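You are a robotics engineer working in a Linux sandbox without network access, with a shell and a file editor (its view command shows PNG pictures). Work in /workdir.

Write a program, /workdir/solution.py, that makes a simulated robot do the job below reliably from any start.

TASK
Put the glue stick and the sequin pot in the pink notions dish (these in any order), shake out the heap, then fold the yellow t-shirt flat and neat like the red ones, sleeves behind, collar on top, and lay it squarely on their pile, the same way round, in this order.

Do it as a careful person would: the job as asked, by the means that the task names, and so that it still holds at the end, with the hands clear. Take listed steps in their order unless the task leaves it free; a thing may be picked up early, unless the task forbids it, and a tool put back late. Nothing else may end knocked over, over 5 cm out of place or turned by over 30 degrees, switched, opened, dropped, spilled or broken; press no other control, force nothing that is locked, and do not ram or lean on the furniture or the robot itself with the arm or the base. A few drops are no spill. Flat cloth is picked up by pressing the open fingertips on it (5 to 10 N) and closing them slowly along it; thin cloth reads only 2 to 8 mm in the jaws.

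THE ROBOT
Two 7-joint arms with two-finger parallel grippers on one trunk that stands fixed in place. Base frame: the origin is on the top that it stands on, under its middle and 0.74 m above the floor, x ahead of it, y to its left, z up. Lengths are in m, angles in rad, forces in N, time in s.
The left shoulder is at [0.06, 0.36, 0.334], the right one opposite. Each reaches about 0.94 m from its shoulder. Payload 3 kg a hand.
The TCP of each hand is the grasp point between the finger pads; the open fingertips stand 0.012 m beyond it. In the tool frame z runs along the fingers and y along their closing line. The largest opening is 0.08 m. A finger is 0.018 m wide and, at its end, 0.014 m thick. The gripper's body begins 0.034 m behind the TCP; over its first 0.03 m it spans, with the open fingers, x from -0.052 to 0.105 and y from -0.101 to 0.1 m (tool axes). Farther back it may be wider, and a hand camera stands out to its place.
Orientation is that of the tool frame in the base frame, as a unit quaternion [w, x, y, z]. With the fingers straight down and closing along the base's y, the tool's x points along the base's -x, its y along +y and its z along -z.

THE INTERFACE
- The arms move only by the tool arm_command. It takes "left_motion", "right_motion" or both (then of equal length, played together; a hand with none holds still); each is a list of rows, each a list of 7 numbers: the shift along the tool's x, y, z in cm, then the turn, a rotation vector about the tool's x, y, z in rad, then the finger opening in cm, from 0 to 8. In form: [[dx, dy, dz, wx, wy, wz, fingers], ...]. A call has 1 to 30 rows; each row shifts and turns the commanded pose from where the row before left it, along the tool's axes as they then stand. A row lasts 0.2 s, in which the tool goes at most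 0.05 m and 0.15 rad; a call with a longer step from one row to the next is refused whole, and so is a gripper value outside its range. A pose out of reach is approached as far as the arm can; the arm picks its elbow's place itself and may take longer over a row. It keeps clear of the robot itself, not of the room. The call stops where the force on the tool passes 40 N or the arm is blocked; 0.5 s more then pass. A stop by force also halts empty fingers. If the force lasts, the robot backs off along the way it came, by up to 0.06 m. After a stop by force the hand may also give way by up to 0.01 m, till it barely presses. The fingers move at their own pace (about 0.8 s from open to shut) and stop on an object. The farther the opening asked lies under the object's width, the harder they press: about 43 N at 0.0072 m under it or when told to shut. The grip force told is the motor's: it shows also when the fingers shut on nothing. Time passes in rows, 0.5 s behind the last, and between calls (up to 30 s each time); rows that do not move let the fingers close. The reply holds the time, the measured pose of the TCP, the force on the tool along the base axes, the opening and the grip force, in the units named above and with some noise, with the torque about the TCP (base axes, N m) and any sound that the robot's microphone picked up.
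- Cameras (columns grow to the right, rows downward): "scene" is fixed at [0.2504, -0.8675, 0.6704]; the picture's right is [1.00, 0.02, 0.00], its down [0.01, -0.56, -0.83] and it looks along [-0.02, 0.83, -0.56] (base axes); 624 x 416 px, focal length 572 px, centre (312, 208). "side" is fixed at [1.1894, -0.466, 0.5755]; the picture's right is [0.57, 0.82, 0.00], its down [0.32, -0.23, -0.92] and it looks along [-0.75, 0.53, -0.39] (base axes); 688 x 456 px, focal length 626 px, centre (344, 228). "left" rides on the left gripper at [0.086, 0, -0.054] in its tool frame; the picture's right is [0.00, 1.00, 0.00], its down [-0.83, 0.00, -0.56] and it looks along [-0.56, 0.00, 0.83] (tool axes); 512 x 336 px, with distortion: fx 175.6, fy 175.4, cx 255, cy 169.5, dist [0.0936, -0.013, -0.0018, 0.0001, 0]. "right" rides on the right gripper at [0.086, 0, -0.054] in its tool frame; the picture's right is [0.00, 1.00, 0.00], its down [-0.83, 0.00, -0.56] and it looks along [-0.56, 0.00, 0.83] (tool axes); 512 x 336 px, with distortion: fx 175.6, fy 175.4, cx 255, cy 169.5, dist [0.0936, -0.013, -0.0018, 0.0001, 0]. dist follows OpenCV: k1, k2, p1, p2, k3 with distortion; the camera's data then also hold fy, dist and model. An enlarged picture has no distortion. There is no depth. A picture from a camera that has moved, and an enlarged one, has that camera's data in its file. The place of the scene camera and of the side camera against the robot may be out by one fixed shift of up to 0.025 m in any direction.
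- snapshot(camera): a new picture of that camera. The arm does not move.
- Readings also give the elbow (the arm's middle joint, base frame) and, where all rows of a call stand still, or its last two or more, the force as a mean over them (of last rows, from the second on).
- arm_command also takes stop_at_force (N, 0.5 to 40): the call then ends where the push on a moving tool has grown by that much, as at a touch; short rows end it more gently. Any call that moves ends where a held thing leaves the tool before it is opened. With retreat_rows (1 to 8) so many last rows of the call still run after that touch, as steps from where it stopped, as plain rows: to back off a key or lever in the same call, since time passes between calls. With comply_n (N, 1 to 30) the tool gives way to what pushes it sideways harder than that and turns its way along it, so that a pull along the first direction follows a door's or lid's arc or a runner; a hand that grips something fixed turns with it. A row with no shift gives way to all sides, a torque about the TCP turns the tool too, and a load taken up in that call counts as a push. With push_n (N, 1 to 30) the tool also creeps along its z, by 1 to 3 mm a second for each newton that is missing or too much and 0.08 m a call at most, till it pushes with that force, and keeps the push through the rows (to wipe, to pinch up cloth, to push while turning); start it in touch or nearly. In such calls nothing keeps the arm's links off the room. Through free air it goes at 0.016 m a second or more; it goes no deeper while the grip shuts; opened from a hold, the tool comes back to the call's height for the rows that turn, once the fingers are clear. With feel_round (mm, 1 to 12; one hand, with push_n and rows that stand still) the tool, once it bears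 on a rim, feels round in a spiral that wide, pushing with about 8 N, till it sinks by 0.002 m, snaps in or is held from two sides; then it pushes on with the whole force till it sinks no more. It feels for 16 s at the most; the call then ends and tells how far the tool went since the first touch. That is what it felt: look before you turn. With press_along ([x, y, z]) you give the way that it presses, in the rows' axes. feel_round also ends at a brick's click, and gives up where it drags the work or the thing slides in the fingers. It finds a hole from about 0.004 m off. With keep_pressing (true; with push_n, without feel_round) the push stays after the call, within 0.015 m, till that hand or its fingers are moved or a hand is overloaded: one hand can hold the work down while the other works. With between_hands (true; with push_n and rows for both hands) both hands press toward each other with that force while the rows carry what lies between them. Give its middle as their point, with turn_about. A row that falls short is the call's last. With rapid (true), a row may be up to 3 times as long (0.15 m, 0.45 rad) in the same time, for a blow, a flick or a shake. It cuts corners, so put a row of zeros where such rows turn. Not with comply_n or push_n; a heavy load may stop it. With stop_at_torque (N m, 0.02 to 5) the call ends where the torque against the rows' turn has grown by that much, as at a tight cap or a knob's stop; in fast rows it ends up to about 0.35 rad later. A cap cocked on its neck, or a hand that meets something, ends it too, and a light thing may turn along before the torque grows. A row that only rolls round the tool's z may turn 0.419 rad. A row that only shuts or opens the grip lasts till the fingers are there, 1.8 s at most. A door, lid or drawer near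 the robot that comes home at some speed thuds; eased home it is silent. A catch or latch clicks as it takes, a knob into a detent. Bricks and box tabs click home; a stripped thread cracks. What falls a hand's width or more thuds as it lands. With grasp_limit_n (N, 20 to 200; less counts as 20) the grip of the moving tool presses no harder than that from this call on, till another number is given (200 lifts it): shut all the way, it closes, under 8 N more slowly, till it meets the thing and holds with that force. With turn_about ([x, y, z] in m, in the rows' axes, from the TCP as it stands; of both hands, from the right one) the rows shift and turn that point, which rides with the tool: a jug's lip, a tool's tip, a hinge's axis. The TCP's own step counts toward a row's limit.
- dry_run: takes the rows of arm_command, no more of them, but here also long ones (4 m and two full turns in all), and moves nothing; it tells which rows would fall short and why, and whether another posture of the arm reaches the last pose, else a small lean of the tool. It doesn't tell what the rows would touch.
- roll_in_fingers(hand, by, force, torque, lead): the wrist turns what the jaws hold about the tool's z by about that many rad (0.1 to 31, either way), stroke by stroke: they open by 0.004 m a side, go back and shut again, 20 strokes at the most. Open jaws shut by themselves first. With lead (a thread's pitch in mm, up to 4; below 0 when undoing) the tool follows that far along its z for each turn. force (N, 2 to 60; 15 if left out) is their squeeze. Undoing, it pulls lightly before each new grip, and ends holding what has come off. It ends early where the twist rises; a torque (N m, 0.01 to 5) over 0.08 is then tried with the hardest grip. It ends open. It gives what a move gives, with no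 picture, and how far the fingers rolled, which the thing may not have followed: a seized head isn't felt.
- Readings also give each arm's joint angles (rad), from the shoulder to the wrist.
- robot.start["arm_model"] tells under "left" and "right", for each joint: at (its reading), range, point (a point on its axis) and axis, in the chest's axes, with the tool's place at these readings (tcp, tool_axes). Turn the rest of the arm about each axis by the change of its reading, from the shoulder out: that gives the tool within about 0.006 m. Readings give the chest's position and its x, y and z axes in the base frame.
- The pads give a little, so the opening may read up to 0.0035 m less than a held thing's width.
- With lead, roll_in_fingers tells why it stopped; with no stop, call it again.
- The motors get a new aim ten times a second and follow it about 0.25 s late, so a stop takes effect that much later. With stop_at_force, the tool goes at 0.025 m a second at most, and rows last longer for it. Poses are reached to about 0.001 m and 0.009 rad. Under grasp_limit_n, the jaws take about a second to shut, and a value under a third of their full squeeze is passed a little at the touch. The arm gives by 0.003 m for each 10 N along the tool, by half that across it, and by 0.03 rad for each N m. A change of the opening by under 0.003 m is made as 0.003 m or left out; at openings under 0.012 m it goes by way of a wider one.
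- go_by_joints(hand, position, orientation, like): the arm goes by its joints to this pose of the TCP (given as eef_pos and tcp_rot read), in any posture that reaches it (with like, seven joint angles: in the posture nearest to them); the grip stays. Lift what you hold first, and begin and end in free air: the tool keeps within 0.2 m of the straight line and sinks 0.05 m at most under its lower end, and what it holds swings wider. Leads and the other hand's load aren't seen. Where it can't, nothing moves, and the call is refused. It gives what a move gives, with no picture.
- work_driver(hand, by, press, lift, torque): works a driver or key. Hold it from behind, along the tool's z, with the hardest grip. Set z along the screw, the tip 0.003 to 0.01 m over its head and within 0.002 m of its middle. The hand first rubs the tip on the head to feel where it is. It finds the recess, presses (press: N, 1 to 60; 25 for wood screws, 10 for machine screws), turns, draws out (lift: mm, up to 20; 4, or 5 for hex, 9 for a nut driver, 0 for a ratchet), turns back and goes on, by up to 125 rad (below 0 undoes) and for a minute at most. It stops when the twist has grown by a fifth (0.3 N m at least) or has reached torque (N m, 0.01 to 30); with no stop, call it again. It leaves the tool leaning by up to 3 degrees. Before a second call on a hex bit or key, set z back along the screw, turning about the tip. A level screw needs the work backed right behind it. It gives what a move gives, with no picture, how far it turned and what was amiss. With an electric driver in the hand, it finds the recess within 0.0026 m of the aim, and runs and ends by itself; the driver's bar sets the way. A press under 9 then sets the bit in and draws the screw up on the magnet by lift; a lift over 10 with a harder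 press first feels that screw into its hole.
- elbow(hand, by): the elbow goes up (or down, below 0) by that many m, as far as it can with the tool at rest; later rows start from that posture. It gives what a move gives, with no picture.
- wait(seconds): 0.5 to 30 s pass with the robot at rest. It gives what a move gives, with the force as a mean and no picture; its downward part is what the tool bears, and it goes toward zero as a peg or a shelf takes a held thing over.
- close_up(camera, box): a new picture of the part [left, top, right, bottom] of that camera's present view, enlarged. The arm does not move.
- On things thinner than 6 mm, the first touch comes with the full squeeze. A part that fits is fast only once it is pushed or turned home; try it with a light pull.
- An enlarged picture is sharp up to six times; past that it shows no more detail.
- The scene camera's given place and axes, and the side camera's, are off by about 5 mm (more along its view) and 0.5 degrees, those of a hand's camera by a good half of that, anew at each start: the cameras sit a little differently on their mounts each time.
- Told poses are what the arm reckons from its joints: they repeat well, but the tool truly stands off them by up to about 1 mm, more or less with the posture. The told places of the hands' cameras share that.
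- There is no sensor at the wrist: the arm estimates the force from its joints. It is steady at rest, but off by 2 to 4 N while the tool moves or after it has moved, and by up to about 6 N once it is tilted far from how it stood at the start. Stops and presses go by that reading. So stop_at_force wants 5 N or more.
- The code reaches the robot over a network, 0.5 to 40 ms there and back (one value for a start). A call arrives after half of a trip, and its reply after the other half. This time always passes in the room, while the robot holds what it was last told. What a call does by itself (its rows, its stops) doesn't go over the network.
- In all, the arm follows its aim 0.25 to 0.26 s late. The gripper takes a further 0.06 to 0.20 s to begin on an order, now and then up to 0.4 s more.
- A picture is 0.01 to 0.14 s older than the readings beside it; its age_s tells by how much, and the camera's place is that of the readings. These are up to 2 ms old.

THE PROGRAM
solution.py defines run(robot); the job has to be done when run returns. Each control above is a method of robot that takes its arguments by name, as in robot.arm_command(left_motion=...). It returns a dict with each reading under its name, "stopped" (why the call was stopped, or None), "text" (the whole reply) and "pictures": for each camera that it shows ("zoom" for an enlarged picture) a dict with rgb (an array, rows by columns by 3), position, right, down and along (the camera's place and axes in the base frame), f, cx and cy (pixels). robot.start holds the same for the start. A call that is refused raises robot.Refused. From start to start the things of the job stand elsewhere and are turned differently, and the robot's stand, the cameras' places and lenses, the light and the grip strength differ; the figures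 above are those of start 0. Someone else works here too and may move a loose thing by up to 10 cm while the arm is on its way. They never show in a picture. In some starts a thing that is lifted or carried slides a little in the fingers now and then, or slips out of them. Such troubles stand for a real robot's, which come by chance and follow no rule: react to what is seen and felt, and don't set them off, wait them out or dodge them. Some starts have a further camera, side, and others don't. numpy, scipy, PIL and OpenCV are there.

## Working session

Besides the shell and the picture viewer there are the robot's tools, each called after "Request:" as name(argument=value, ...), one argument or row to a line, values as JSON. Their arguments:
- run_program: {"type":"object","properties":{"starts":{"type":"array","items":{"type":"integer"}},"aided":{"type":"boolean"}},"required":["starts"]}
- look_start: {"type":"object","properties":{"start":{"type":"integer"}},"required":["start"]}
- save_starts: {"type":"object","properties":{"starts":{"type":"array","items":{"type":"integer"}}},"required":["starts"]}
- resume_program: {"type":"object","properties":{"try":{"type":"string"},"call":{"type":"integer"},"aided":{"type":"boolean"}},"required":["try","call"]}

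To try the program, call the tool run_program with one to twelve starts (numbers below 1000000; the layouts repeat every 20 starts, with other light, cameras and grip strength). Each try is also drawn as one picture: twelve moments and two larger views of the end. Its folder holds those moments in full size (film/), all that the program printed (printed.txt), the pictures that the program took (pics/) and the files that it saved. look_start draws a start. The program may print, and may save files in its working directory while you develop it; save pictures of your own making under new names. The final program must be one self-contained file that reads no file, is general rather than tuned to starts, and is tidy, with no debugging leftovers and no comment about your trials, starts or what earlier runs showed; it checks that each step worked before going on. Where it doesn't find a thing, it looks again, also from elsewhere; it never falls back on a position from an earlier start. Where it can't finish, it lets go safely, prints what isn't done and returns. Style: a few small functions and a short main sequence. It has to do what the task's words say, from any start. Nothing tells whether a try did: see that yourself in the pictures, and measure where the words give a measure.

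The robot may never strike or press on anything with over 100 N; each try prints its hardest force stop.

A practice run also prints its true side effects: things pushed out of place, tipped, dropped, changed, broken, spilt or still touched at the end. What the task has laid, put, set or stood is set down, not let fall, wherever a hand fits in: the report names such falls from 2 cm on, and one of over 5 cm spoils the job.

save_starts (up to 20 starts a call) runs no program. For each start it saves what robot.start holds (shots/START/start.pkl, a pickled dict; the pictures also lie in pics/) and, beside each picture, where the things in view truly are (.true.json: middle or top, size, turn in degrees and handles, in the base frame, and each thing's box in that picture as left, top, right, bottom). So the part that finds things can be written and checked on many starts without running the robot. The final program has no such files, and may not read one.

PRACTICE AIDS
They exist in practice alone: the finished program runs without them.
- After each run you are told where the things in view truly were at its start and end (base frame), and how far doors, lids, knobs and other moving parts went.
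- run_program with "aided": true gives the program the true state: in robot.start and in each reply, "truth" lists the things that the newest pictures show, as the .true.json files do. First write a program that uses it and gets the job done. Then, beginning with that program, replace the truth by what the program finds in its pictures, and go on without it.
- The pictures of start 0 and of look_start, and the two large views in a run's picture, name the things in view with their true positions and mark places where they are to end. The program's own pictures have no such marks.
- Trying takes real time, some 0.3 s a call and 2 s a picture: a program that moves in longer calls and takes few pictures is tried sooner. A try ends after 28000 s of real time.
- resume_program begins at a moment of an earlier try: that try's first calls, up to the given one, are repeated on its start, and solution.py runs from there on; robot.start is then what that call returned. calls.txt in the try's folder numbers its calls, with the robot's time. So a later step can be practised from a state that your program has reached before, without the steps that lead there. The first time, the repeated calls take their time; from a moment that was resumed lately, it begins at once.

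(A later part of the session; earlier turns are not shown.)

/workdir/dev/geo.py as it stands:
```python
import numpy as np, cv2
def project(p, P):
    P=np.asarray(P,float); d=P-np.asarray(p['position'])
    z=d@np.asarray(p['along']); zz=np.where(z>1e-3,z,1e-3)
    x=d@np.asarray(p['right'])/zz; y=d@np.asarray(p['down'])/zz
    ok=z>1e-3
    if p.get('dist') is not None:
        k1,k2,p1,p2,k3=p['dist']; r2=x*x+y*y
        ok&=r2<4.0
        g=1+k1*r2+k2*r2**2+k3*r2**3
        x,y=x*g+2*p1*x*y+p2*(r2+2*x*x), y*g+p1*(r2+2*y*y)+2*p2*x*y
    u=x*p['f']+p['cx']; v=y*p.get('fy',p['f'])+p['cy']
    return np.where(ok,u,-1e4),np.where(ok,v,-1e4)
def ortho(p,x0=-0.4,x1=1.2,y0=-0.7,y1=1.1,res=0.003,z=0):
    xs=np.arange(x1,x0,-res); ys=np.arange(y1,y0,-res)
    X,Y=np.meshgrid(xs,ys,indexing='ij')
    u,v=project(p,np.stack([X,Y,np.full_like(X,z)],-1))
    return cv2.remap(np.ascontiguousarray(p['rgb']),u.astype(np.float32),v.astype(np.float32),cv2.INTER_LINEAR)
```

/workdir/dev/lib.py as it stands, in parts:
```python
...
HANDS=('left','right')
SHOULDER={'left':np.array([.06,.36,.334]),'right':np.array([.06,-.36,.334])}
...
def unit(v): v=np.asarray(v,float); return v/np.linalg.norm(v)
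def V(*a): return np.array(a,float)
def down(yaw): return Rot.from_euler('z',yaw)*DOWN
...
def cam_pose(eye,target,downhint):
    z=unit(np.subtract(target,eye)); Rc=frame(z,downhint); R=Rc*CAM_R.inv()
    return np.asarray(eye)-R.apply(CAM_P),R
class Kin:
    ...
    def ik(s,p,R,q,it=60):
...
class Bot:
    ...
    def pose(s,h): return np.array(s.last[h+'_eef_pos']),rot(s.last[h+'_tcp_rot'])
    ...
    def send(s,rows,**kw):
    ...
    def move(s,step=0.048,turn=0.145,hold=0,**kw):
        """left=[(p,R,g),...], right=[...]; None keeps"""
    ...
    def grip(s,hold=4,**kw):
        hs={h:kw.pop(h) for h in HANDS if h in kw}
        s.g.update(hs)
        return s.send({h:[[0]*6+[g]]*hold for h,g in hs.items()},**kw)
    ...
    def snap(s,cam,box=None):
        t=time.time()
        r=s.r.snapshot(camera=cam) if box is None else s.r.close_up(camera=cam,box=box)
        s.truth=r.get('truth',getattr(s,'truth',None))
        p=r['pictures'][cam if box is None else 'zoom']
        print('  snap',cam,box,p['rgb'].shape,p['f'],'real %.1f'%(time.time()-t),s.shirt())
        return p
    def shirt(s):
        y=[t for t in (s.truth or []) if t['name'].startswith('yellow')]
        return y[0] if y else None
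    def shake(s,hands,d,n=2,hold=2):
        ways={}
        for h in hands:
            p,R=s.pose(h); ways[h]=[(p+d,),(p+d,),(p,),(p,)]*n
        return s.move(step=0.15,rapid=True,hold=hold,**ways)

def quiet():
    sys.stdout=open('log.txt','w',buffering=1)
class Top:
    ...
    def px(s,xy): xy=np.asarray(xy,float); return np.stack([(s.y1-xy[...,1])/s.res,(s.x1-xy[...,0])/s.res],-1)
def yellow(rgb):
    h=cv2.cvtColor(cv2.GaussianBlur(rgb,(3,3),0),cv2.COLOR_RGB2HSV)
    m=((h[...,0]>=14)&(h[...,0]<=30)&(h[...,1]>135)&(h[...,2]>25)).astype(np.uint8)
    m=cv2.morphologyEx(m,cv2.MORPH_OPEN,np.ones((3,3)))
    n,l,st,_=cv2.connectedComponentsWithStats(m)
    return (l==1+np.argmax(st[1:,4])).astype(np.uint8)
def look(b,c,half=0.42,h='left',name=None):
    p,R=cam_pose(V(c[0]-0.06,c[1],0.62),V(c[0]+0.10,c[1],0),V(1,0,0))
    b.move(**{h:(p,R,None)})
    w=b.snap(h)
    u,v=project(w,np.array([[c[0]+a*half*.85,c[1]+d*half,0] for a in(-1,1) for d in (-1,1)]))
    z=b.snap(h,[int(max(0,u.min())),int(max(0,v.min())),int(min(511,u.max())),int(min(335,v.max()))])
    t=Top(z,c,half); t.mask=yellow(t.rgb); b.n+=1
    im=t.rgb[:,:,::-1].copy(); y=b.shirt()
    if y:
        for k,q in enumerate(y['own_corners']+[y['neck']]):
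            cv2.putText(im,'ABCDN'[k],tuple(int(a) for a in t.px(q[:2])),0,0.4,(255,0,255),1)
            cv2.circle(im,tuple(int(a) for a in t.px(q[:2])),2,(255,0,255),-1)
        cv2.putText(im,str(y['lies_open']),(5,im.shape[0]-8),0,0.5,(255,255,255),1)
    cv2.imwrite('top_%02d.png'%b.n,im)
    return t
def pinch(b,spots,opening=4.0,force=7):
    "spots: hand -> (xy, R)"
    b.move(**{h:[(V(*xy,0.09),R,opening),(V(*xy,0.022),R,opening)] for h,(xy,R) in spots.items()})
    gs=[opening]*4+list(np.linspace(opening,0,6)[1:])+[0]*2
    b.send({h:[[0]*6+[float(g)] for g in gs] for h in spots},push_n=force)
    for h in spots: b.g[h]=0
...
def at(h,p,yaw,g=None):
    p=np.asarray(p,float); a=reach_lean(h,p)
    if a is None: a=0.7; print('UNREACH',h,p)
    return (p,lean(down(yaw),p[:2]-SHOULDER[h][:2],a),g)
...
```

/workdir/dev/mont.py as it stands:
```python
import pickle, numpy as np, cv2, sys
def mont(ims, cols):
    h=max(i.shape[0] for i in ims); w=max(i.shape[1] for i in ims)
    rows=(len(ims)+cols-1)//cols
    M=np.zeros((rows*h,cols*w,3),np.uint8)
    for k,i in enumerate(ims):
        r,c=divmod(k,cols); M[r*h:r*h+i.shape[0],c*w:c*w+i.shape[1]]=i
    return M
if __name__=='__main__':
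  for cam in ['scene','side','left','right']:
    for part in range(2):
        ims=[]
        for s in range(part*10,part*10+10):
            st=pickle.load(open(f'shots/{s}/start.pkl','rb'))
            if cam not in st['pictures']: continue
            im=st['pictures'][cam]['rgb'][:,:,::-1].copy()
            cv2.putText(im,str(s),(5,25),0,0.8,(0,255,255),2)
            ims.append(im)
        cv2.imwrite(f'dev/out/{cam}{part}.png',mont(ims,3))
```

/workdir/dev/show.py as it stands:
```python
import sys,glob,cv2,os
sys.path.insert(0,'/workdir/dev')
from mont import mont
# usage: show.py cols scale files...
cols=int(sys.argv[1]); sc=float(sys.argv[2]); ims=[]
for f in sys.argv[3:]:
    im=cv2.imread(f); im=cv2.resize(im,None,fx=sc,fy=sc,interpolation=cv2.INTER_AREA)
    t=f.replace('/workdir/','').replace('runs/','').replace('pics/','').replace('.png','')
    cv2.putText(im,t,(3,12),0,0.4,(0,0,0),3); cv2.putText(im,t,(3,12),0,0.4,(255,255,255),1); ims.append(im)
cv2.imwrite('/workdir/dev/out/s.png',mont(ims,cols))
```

View /workdir/dev/out/s.png

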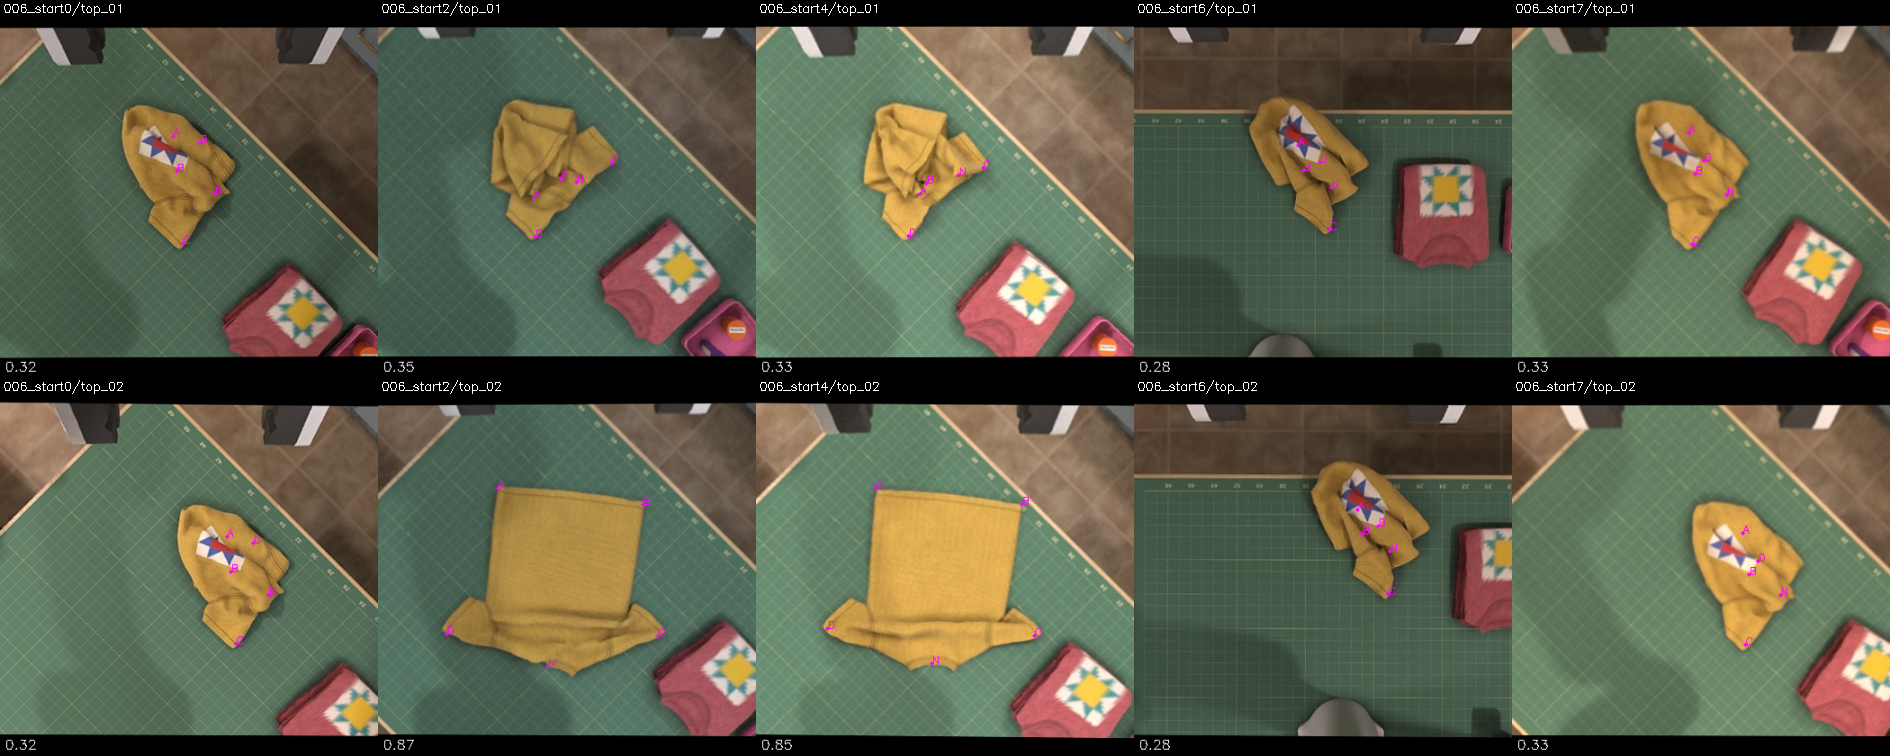

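```bash
cd /workdir; tail -3 runs/006_start2/calls.txt; cat >> dev/lib.py <<'E'
def both(x,z,sp,ym,g=None): return dict(left=at('left',V(x,ym+sp/2,z),-np.pi/2,g),right=at('right',V(x,ym-sp/2,z),np.pi/2,g))
def path(*ws): return {h:[w[h] for w in ws] for h in ws[0]}
def look(b,c,half=0.33,h='left',name=None):
    p,R=cam_pose(V(c[0]-0.12,c[1],0.55),V(c[0]+0.04,c[1],0),V(1,0,0))
    b.move(**{h:(p,R,8)})
    w=b.snap(h)
    u,v=project(w,np.array([[c[0]+a*half*.85,c[1]+d*half*.85,0] for a in(-1,1) for d in (-1,1)]))
    z=b.snap(h,[int(max(0,u.min())),int(max(0,v.min())),int(min(511,u.max())),int(min(335,v.max()))])
    t=Top(z,c,half,res=0.00125); t.mask=yellow(t.rgb); b.n+=1
    im=t.rgb[:,:,::-1].copy(); y=b.shirt()
    if y:
        for k,q in enumerate(y['own_corners']+[y['neck']]):
            cv2.putText(im,'ABCDN'[k],tuple(int(a) for a in t.px(q[:2])),0,0.4,(255,0,255),1)
            cv2.circle(im,tuple(int(a) for a in t.px(q[:2])),2,(255,0,255),-1)
        cv2.putText(im,'%s top %s'%(y['lies_open'],y['top_z']),(5,im.shape[0]-8),0,0.5,(255,255,255),1)
    cv2.imwrite('top_%02d.png'%b.n,im)
    return t
E
cat > solution.py <<'E'
import sys; sys.path.insert(0,'/workdir/dev')
from lib import *
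def run(robot):
    quiet()
    b=Bot(robot)
    gL=V(0.432,0.418); gR=V(0.420,0.182)
    b.move(left=at('left',V(*gL,0.25),-np.pi/2),right=at('right',V(gR[0],gR[1]-0.1,0.25),np.pi/2))
    pinch(b,{'left':(gL,down(-np.pi/2)),'right':(gR,down(np.pi/2))})
    sp=0.237
    b.move(**both(0.55,0.5,sp,0.22))
    b.shake(HANDS,V(0,0,0.12),2)
    b.snap('side'); b.snap('scene')
    b.move(**path(both(0.78,0.47,sp,0.22),both(0.78,0.40,sp,0.22),both(0.42,0.05,sp,0.26),both(0.38,0.02,sp,0.26)),step=0.035)
    b.grip(left=4,right=4,hold=3)
    b.move(**both(0.38,0.15,sp+0.02,0.26))
    b.move(right=(V(0.35,-0.3,0.4),down(0.5)))
    b.move(left=at('left',V(0.5,0.26,0.45),-0.3))
    look(b,V(0.58,0.26))
E
```

```text
48 94.2 s arm_command
49 94.2 s snapshot
50 94.2 s close_up
```

Request:
resume_program(
  try="runs/006_start2",
  call=50,
  aided=true,
)

```text
start 2: the program ran to its end; ended at 127 s after 15 calls; force stops 0; side effects: none; picture: runs/007_start2/film.png
truly, at the start (base frame, m): glue stick middle [0.525, 0.009, 0.036], turned 42.0 degrees; pink notions dish top [0.216, -0.185, 0.004], turned 39.0 degrees; sequin pot middle [0.822, 0.307, 0.015], turned 50.0 degrees; yellow t-shirt middle [0.659, 0.16, 0.032], its own corners (two of the hem, then the upper outer ends) [[0.6, 0.212, 0.001], [0.658, 0.168, 0.001], [0.625, 0.056, 0.001], [0.675, 0.253, 0.001]], the middle of its top edge [0.703, 0.085, 0.005], 21% lying open
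truly, at the end (base frame, m): glue stick middle [0.204, -0.15, 0.04], turned -98.0 degrees; pink notions dish top [0.218, -0.187, 0.004], turned 39.0 degrees; sequin pot middle [0.248, -0.204, 0.019], turned -91.0 degrees; yellow t-shirt middle [0.513, 0.269, 0.007], its own corners (two of the hem, then the upper outer ends) [[0.723, 0.425, 0.005], [0.739, 0.176, 0.019], [0.44, 0.082, 0.001], [0.442, 0.43, 0.002]], the middle of its top edge [0.332, 0.268, 0.002], 81% lying open; notions dish middle [0.218, -0.187, 0.014], turned 39.0 degrees
truly, parts that move: brown carton back bottom flap turns from 90 (shut) to 0 (open) degrees: 0 at the start, 0 to 0 on the way, 0 at the end; brown carton right bottom flap turns from 90 (shut) to 0 (open) degrees: -0 at the start, -0 to -0 on the way, -0 at the end; brown carton front bottom flap turns from 90 (shut) to 0 (open) degrees: 0 at the start, 0 to 0 on the way, 0 at the end; brown carton left bottom flap turns from 90 (shut) to 0 (open) degrees: 0 at the start, 0 to 0 on the way, 0 at the end
```

```bash
cd /workdir; d=$(ls -d runs/007*); echo $d; cat $d/log.txt | cut -c1-200;  python3 dev/show.py 3 1 $d/top_01.png $d/pics/*side.png $d/pics/*scene.png
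```

```text
runs/007_start2
  call 12 real 2.3 t 97.1 None ('l', [0.4313, 0.4193, 0.2508], 0.0, [1.1, 0.7, 0.1]) ('r', [0.4185, 0.0823, 0.249], 0.0, [-1.8, 0.7, -0.7])
  call 6 real 3.4 t 98.8 None ('l', [0.4318, 0.418, 0.0227], 0.04, [-0.6, 0.5, 1.8]) ('r', [0.4205, 0.1831, 0.0239], 0.04, [-0.7, 0.6, 0.1])
  call 11 real 50.1 t 107.6 None ('l', [0.4321, 0.4179, 0.0155], 0.0044, [-0.2, 0.8, 5.9]) ('r', [0.4204, 0.1833, 0.0149], 0.006, [0.0, -0.2, 7.1])
  call 11 real 16.3 t 110.4 None ('l', [0.5523, 0.3394, 0.4971], 0.0044, [0.7, 0.6, 0.0]) ('r', [0.5534, 0.1019, 0.4965], 0.004, [-1.5, -0.5, -0.7])
  call 10 real 9.2 t 112.1 None ('l', [0.5531, 0.3393, 0.6161], 0.0044, [0.3, 0.2, -0.6]) ('r', [0.5531, 0.1017, 0.5583], 0.004, [-0.8, 0.6, 1.7])
   ! ['right hand out of reach, approached as far as the arm can: row 1 (row 1: the arm is stretched; short by 0.059 m and 0.0 rad)']
  snap side None (456, 688, 3) 626.4 real 1.1 {'name': 'yellow t-shirt', 'centre': [0.554, 0.251, 0.443], 'corners': [[0.515, 0.393, 0.527], [0.525, 0.027, 0.472], [0.568, 0.043, 0.453], [0.591, 0.399
  snap scene None (416, 624, 3) 367.3 real 0.9 {'name': 'yellow t-shirt', 'centre': [0.554, 0.252, 0.443], 'corners': [[0.514, 0.392, 0.527], [0.525, 0.028, 0.471], [0.569, 0.044, 0.453], [0.59, 0.397
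  call 27 real 37.4 t 118.2 None ('l', [0.3782, 0.38, 0.0219], 0.0044, [1.9, 1.5, 1.0]) ('r', [0.3805, 0.1416, 0.02], 0.0036, [0.8, -0.8, -0.7])
  call 3 real 27.2 t 119.7 None ('l', [0.3783, 0.38, 0.0219], 0.0404, [1.1, 1.2, 1.1]) ('r', [0.3805, 0.1416, 0.02], 0.0396, [0.5, -1.3, -0.7])
  call 3 real 7.3 t 120.8 None ('l', [0.3804, 0.3893, 0.1497], 0.0404, [0.0, 0.2, -0.7]) ('r', [0.3796, 0.1309, 0.1501], 0.0396, [-1.0, 3.0, 0.7])
  call 11 real 2.5 t 123.5 None ('r', [0.3488, -0.2992, 0.4003], 0.0396, [-1.9, -0.2, 1.0])
  call 9 real 2.2 t 125.8 None ('l', [0.5008, 0.2594, 0.4501], 0.0404, [-0.2, 1.7, -1.3])
  call 3 real 2.2 t 126.9 None ('l', [0.5259, 0.2604, 0.4718], 0.08, [-0.5, 0.6, -1.7])
  snap left None (336, 512, 3) 175.6 real 1.1 {'name': 'yellow t-shirt', 'centre': [0.513, 0.269, 0.007], 'corners': [[0.364, 0.41, 0.01], [0.381, 0.095, 0.004], [0.744, 0.153, 0.013], [0.718, 0.435, 
  snap left [145, 49, 363, 234] (333, 512, 3) 325.1 real 0.7 {'name': 'yellow t-shirt', 'centre': [0.513, 0.269, 0.007], 'corners': [[0.364, 0.41, 0.01], [0.381, 0.095, 0.004], [0.744, 0.153, 0.013], 
```

View /workdir/dev/out/s.png

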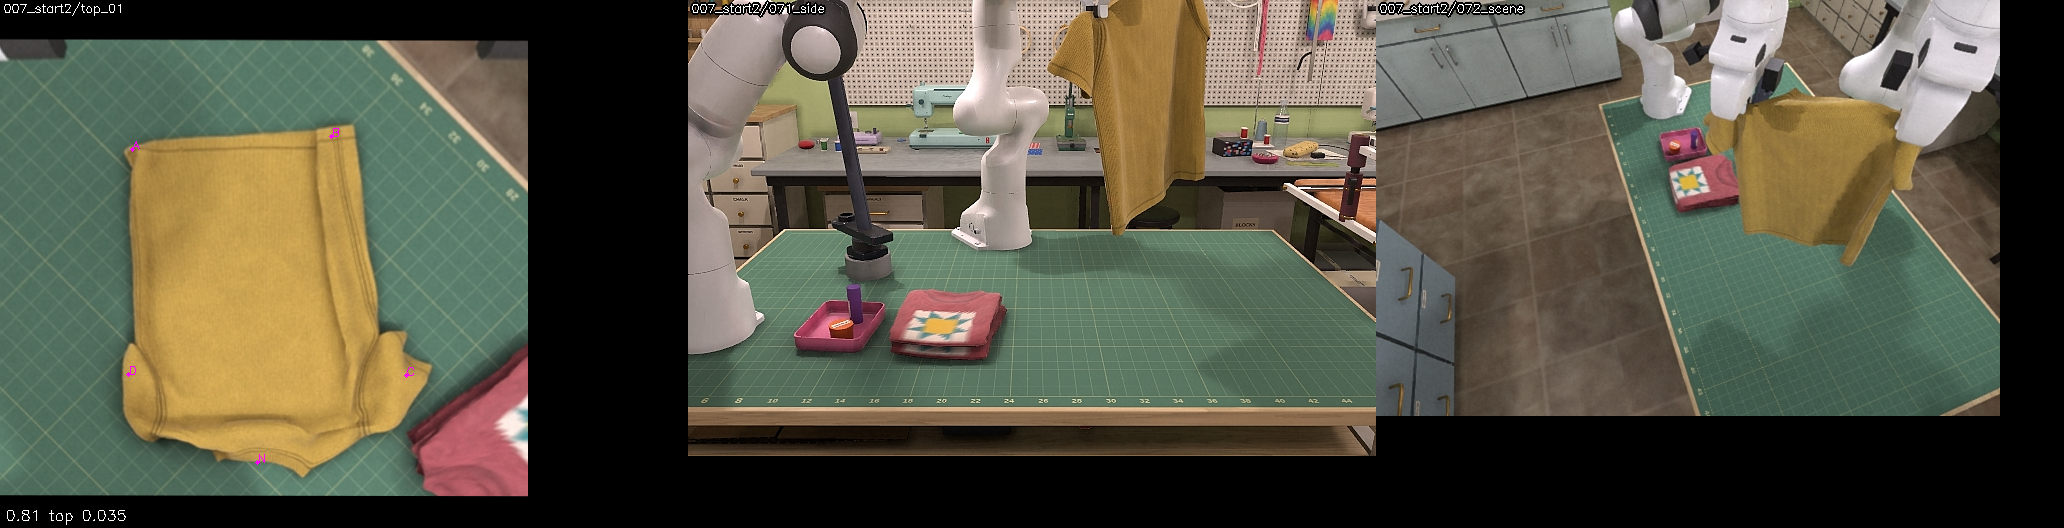

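```bash
cd /workdir; cat >> dev/lib.py <<'E'
def pinch(b,spots,opening=4.0,force=7,z=0.0135):
    "spots: hand -> (xy, R)"
    b.move(**{h:[(V(*xy,0.07),R,opening),(V(*xy,0.025),R,opening),(V(*xy,z),R,opening)] for h,(xy,R) in spots.items()})
    rows={}
    for h in spots:
        dz=float(np.clip((force-b.last[h+'_wrist_force'][2])*0.03,-0.4,0.2))
        rows[h]=[[0,0,dz*(k==0),0,0,0,float(g)] for k,g in enumerate(list(np.linspace(opening,0,5)[1:])+[0])]; b.g[h]=0
    b.send(rows)
def keys(b):
    y=b.shirt(); A,B,C,D=np.array(y['own_corners'])[:,:2]; N=np.array(y['neck'][:2])
    ax=unit((A+B)/2-N); return A,B,C,D,N,ax,V(-ax[1],ax[0])
def yaw_for(h,xy,d,pref=0.0):
    "yaw with closing line along d"
    az=np.arctan2(xy[1]-SHOULDER[h][1],xy[0]-SHOULDER[h][0]); mid=az+pref
    y=np.arctan2(d[1],d[0])-np.pi/2
    return mid+(y-mid+np.pi/2)%np.pi-np.pi/2
def arc(h,p,q,yaw,hgt,n=6,zend=0.025):
    out=[]
    for t in np.linspace(0,np.pi,n+1)[1:]:
        xy=p+(q-p)*(1-np.cos(t))/2
        out.append(at(h,V(*xy,0.014+(zend-0.014)*t/np.pi+hgt*np.sin(t)),yaw))
    return out
def letgo(b,hs,g=3):
    b.grip(hold=2,**{h:g for h in hs})
    b.move(**{h:(b.pose(h)[0]+V(0,0,0.09),) for h in hs})
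E
cat > solution.py <<'E'
import sys; sys.path.insert(0,'/workdir/dev')
from lib import *
def run(robot):
    quiet()
    b=Bot(robot); b.snap('left'); L='left'; W=V(0.56,0.29)
    A,B,C,D,N,ax,la=keys(b)
    g=N+ax*0.02; yaw=yaw_for(L,g,la)
    pinch(b,{L:(g,down(yaw))},3)
    b.move(left=[(V(*g,0.025),),(V(*(g-ax*0.08),0.02),)],step=0.025)
    letgo(b,[L]); look(b,W)
    A,B,C,D,N,ax,la=keys(b); print(A,B,C,D,N)
    for s,S,H in ((-1,C,B),(1,D,A)):
        g=S+ax*0.03-la*s*0.03; lat=(g-N)@la*s; q=g-la*s*(2*(lat-0.088)-0.015); yaw=yaw_for(L,g,la)
        pinch(b,{L:(g,down(yaw))},3)
        b.move(left=arc(L,g,q,yaw,0.08),step=0.035); letgo(b,[L]); look(b,W)
        g=H-ax*0.025-la*s*0.008; lat=(g-N)@la*s; q=g-la*s*(2*(lat-0.088)-0.015); yaw=yaw_for(L,g,la)
        P=at(L,V(*g,0.014),yaw)
        pinch(b,{L:(g,P[1])},3)
        b.move(left=arc(L,g,q,yaw,0.04),step=0.035); letgo(b,[L]); look(b,W)
E
```

```text
(no output)
```

Request:
resume_program(
  try="runs/006_start2",
  call=50,
  aided=true,
)

```text
start 2: the program ran to its end; ended at 139 s after 41 calls; force stops 0; side effects: none; picture: runs/008_start2/film.png
truly, at the start (base frame, m): glue stick middle [0.525, 0.009, 0.036], turned 42.0 degrees; pink notions dish top [0.216, -0.185, 0.004], turned 39.0 degrees; sequin pot middle [0.822, 0.307, 0.015], turned 50.0 degrees; yellow t-shirt middle [0.659, 0.16, 0.032], its own corners (two of the hem, then the upper outer ends) [[0.6, 0.212, 0.001], [0.658, 0.168, 0.001], [0.625, 0.056, 0.001], [0.675, 0.253, 0.001]], the middle of its top edge [0.703, 0.085, 0.005], 21% lying open
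truly, at the end (base frame, m): glue stick middle [0.204, -0.15, 0.04], turned -98.0 degrees; pink notions dish top [0.218, -0.187, 0.004], turned 39.0 degrees; sequin pot middle [0.248, -0.204, 0.019], turned -91.0 degrees; yellow t-shirt middle [0.498, 0.297, 0.005], its own corners (two of the hem, then the upper outer ends) [[0.731, 0.417, 0.012], [0.698, 0.119, 0.013], [0.388, 0.085, 0.005], [0.43, 0.522, 0.001]], the middle of its top edge [0.295, 0.32, 0.009], 86% lying open; red tape gun middle [0.475, 0.154, -0.126], turned 135.0 degrees; notions dish middle [0.218, -0.187, 0.014], turned 39.0 degrees
```

```bash
cd /workdir; d=$(ls -d runs/008*); echo $d; grep -v snap $d/log.txt | cut -c1-130;  python3 dev/show.py 3 1 $d/top_0*.png
```

```text
runs/008_start2
  call 13 real 6.2 t 97.4 None ('l', [0.398, 0.3137, 0.016], 0.0296, [-1.4, -0.3, 4.5])
  call 5 real 34.1 t 104.9 None ('l', [0.3989, 0.3133, 0.0157], 0.0024, [-0.9, 2.1, 5.5])
  call 5 real 10.6 t 106.5 None ('l', [0.3194, 0.3209, 0.0183], 0.0024, [1.5, 0.1, -0.2])
  call 2 real 7.8 t 107.8 None ('l', [0.3194, 0.3209, 0.0181], 0.0296, [0.4, 0.2, -0.6])
  call 2 real 11.6 t 110.2 None ('l', [0.3192, 0.3213, 0.1081], 0.0296, [1.1, 0.7, -0.9])
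  call 9 real 1.1 t 111.4 None ('l', [0.3203, 0.3221, 0.1083], 0.08, [-0.4, 0.6, 0.2])
   ! ['left hand out of reach, approached as far as the arm can: row 1 (row 1: joint 6, 7 at its end (1 is at the shoulder); short
[0.731 0.417] [0.698 0.119] [0.388 0.085] [0.43  0.522] [0.295 0.32 ]
  call 7 real 1.2 t 112.7 None ('l', [0.3242, 0.3116, 0.1047], 0.0304, [-0.2, 1.7, 0.5])
   ! ['left hand out of reach, approached as far as the arm can: row 1 (row 1: joint 6, 7 at its end (1 is at the shoulder); short
  call 5 real 1.3 t 114.4 None ('l', [0.3243, 0.3117, 0.1027], 0.0, [0.2, 0.3, 1.6])
  call 17 real 0.9 t 115.1 None ('l', [0.3323, 0.2953, 0.0963], 0.0, [0.1, 1.5, -0.3])
   ! ['left hand out of reach, approached as far as the arm can: row 1 (row 1: joint 6, 7 at its end (1 is at the shoulder); short
  call 2 real 1.2 t 116.4 None ('l', [0.3325, 0.2949, 0.0963], 0.03, [-0.4, 1.2, 1.0])
  call 2 real 0.8 t 117.1 None ('l', [0.3322, 0.2957, 0.0995], 0.03, [0.5, -0.3, 0.0])
   ! ['left hand out of reach, approached as far as the arm can: row 1 (row 1: joint 6, 7 at its end (1 is at the shoulder); short
  call 9 real 0.9 t 118.3 None ('l', [0.333, 0.296, 0.1005], 0.08, [0.2, 0.4, -0.6])
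   ! ['left hand out of reach, approached as far as the arm can: row 1 (row 1: joint 6, 7 at its end (1 is at the shoulder); short
  call 10 real 1.0 t 119.6 None ('l', [0.3431, 0.2918, 0.098], 0.03, [-1.0, 1.0, -0.3])
   ! ['left hand out of reach, approached as far as the arm can: row 1 (row 1: joint 6, 7 at its end (1 is at the shoulder); short
  call 5 real 1.2 t 121.3 None ('l', [0.343, 0.2919, 0.0956], 0.0, [-0.2, 1.3, -0.7])
  call 16 real 0.8 t 122.0 None ('l', [0.3542, 0.2874, 0.0928], 0.0, [-0.4, 0.4, -0.7])
   ! ['left hand out of reach, approached as far as the arm can: row 1 (row 1: joint 6, 7 at its end (1 is at the shoulder); short
  call 2 real 0.9 t 123.3 None ('l', [0.3541, 0.2874, 0.0928], 0.03, [-0.5, 0.4, -0.7])
  call 2 real 0.6 t 124.0 None ('l', [0.3531, 0.2875, 0.0959], 0.03, [0.1, 0.1, -0.1])
   ! ['left hand out of reach, approached as far as the arm can: row 1 (row 1: joint 6, 7 at its end (1 is at the shoulder); short
  call 9 real 0.9 t 125.2 None ('l', [0.3537, 0.2879, 0.0975], 0.0796, [-0.1, 0.5, -0.8])
   ! ['left hand out of reach, approached as far as the arm can: row 1 (row 1: joint 6, 7 at its end (1 is at the shoulder); short
  call 7 real 1.4 t 126.8 None ('l', [0.4435, 0.4692, 0.0714], 0.0296, [-0.4, 0.0, -0.1])
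   ! ['left hand out of reach, approached as far as the arm can: row 5 (row 5: joint 6, 7 at its end (1 is at the shoulder); short
  call 5 real 1.3 t 128.5 None ('l', [0.4436, 0.469, 0.0694], 0.0, [0.1, 0.1, 0.1])
  call 11 real 0.9 t 129.4 None ('l', [0.4535, 0.4759, 0.0556], 0.0, [0.5, 1.1, 1.7])
   ! ['left hand out of reach, approached as far as the arm can: row 2 (row 2: joint 6, 7 at its end (1 is at the shoulder); short
  call 2 real 1.0 t 130.8 None ('l', [0.4535, 0.4759, 0.0556], 0.03, [0.6, 1.3, 1.7])
  call 2 real 0.6 t 131.5 None ('l', [0.4512, 0.4751, 0.0656], 0.03, [0.1, 1.4, -1.3])
   ! ['left hand out of reach, approached as far as the arm can: row 1 (row 1: joint 6, 7 at its end (1 is at the shoulder); short
  call 10 real 0.9 t 132.7 None ('l', [0.4511, 0.4739, 0.0685], 0.08, [-0.1, 0.0, -0.5])
   ! ['left hand out of reach, approached as far as the arm can: row 1 (row 1: joint 6, 7 at its end (1 is at the shoulder); short
  call 8 real 1.0 t 133.9 None ('l', [0.4604, 0.4712, 0.067], 0.0304, [-0.7, 1.2, -0.2])
   ! ['left hand out of reach, approached as far as the arm can: row 1 (row 1: joint 6, 7 at its end (1 is at the shoulder); short
  call 5 real 1.4 t 135.5 None ('l', [0.4603, 0.4712, 0.0649], 0.0, [-1.0, 1.5, 0.6])
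  call 13 real 0.9 t 136.2 None ('l', [0.4695, 0.4687, 0.0627], 0.0, [-0.1, 0.8, 1.5])
   ! ['left hand out of reach, approached as far as the arm can: row 1 (row 1: joint 6, 7 at its end (1 is at the shoulder); short
  call 2 real 1.0 t 137.6 None ('l', [0.4692, 0.4687, 0.0625], 0.03, [-0.2, 1.0, 1.2])
  call 2 real 0.8 t 138.3 None ('l', [0.468, 0.4687, 0.0723], 0.03, [0.1, 1.3, -2.2])
   ! ['left hand out of reach, approached as far as the arm can: row 1 (row 1: joint 6, 7 at its end (1 is at the shoulder); short
  call 10 real 1.4 t 139.5 None ('l', [0.4668, 0.4669, 0.0749], 0.0796, [0.7, 1.5, 0.4])
   ! ['left hand out of reach, approached as far as the arm can: row 1 (row 1: joint 6, 7 at its end (1 is at the shoulder); short
```

View /workdir/dev/out/s.png

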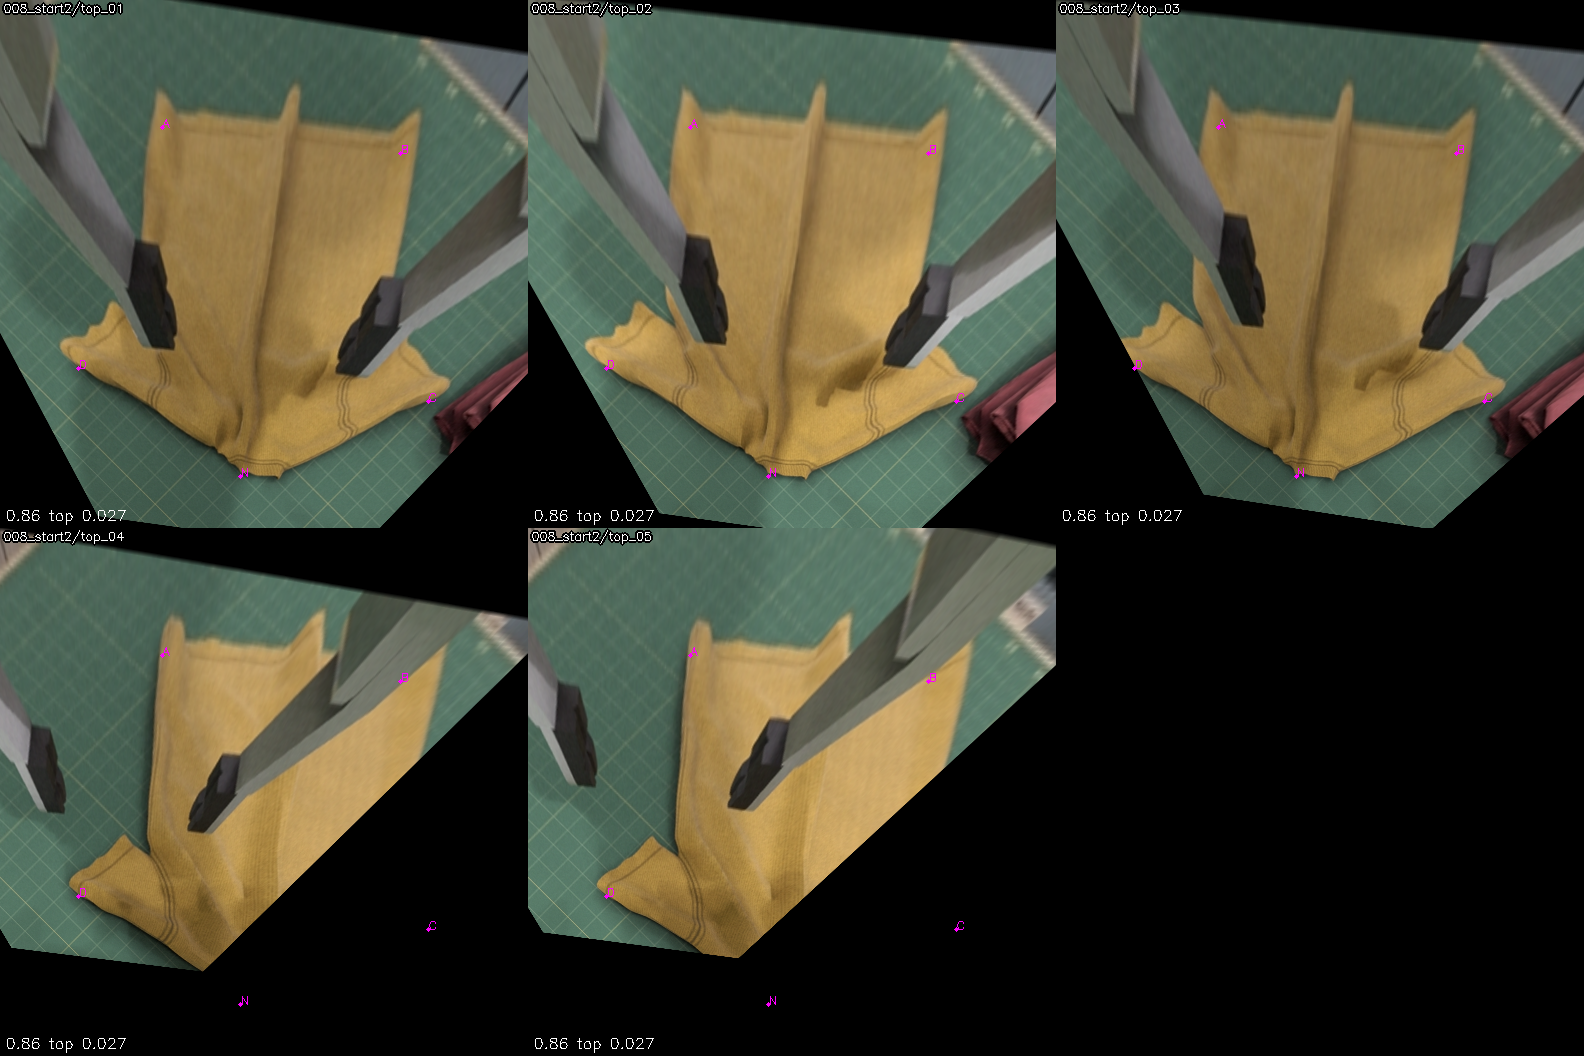

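```bash
cd /workdir; grep "!" runs/008_start2/log.txt | head -2; cat runs/008_start2/calls.txt | sed -n 48,60p; python3 - <<'E'
import sys; sys.path.insert(0,'dev')
from lib import *
st=pickle.load(open('shots/0/start.pkl','rb'))
k=Kin(st['arm_model']['left'],np.array(st['chest position']))
np.set_printoptions(precision=2,suppress=True)
print(k.pt,k.ax)
for r in (0.22,0.24,0.26,0.3,0.35,0.5,0.7,0.78):
  for z in (0.013,0.1,0.25,0.45,0.6):
    q,e=k.ik(V(0.06+r,0.36,z),down(0),V(0,0,0,2.2,0,0.9,0),200)
    print(r,z,q,round(e,3))
E
```

```text
   ! ['left hand out of reach, approached as far as the arm can: row 1 (row 1: joint 6, 7 at its end (1 is at the shoulder); short by 0.045 m and 0.035 rad)']
   ! ['left hand out of reach, approached as far as the arm can: row 1 (row 1: joint 6, 7 at its end (1 is at the shoulder); short by 0.036 m and 0.0 rad)']
48 94.2 s arm_command
49 94.2 s snapshot
50 94.2 s close_up
51 94.2 s snapshot
52 97.4 s arm_command
53 104.9 s arm_command
54 106.5 s arm_command
55 107.8 s arm_command
56 110.2 s arm_command
57 111.4 s arm_command
58 111.5 s snapshot
59 111.5 s close_up
60 112.7 s arm_command
[[0.06 0.36 0.33]
 [0.06 0.36 0.33]
 [0.04 0.36 0.65]
 [0.12 0.34 0.65]
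 [0.47 0.26 0.49]
 [0.47 0.26 0.49]
 [0.56 0.24 0.39]] [[ 0.    0.   -1.  ]
 [ 0.15  0.99  0.  ]
 [ 0.05 -0.01 -1.  ]
 [ 0.24  0.97  0.01]
 [-0.78  0.19  0.59]
 [ 0.24  0.97  0.  ]
 [ 0.    0.    1.  ]]
0.22 0.013 [ 0.79  0.61 -0.97  2.99 -1.21 -0.53  1.07] 0.005
0.22 0.1 [-1.06 -1.38  1.66  2.99  1.57  1.42 -0.89] 0.043
0.22 0.25 [-1.01 -1.68  0.98  2.99  0.98  1.78 -0.88] 0.012
0.22 0.45 [ 0.   -1.11  0.    2.61  0.    1.64  0.  ] 0.0
0.22 0.6 [ 0.   -0.91  0.    2.12  0.    1.93  0.  ] 0.0
0.24 0.013 [ 0.58  0.46 -0.8   2.99 -1.09 -0.36  0.9 ] 0.001
0.24 0.1 [-1.06 -1.32  1.65  2.99  1.57  1.34 -0.9 ] 0.026
0.24 0.25 [-0.96 -1.57  0.98  2.99  0.99  1.65 -0.83] 0.001
0.24 0.45 [ 0.   -1.04  0.    2.59  0.    1.59  0.  ] 0.0
0.24 0.6 [ 0.   -0.85  0.    2.09  0.    1.9   0.  ] 0.0
0.26 0.013 [ 0.3   0.35 -0.5   2.99 -0.84 -0.22  0.65] 0.001
0.26 0.1 [-1.07 -1.27  1.63  2.99  1.57  1.28 -0.9 ] 0.009
0.26 0.25 [-0.68 -1.13  0.77  2.99  0.72  1.24 -0.57] 0.001
0.26 0.45 [ 0.   -0.97  0.    2.56  0.    1.55  0.  ] 0.0
0.26 0.6 [ 0.   -0.8   0.    2.07  0.    1.87  0.  ] 0.0
0.3 0.013 [ 0.    0.3  -0.    2.95 -0.   -0.11  0.  ] 0.0
0.3 0.1 [-0.93 -0.25  1.15  2.99  0.73  0.34 -0.49] 0.001
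0.3 0.25 [ 0.   -0.7   0.    2.94  0.    0.91  0.  ] 0.0
0.3 0.45 [ 0.   -0.83  0.    2.49  0.    1.48  0.  ] 0.0
0.3 0.6 [ 0.   -0.7   0.    2.01  0.    1.83  0.  ] 0.001
0.35 0.013 [ 0.    0.34 -0.    2.81 -0.   -0.01  0.  ] 0.0
0.35 0.1 [ 0.   -0.03  0.    2.88 -0.    0.29  0.  ] 0.0
0.35 0.25 [ 0.   -0.5   0.    2.8   0.    0.84  0.  ] 0.0
0.35 0.45 [ 0.   -0.67  0.    2.39  0.    1.42  0.  ] 0.0
0.35 0.6 [ 0.   -0.56  0.    1.92  0.    1.78  0.  ] 0.0
0.5 0.013 [ 0.    0.52  0.    2.35 -0.    0.27  0.  ] 0.0
0.5 0.1 [ 0.    0.28  0.    2.4  -0.    0.46  0.  ] 0.0
0.5 0.25 [ 0.   -0.03  0.    2.34 -0.    0.84  0.  ] 0.0
0.5 0.45 [ 0.   -0.2   0.    1.99  0.    1.35  0.  ] 0.0
0.5 0.6 [ 0.   -0.11  0.    1.5  -0.    1.75  0.  ] 0.0
0.7 0.013 [ 0.    0.92 -0.    1.52 -0.    0.7   0.  ] 0.0
0.7 0.1 [ 0.    0.75 -0.    1.58 -0.    0.82  0.  ] 0.0
0.7 0.25 [ 0.    0.54  0.    1.52 -0.    1.08  0.  ] 0.001
0.7 0.45 [ 0.    0.52 -0.    1.03  0.    1.59  0.  ] 0.0
0.7 0.6 [ 0.09  0.85 -0.85  0.19  0.76  2.15 -0.11] 0.061
0.78 0.013 [ 0.    1.23 -0.    0.93  0.    0.98  0.  ] 0.001
0.78 0.1 [ 0.    1.05 -0.    1.02  0.    1.07  0.  ] 0.0
0.78 0.25 [ 0.    0.89 -0.    0.92  0.    1.33  0.  ] 0.001
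0.78 0.45 [ 0.    1.01 -0.02  0.22  0.02  1.86 -0.  ] 0.043
0.78 0.6 [ 0.02  0.67 -0.07  0.68  0.05  1.89 -0.02] 0.224
```

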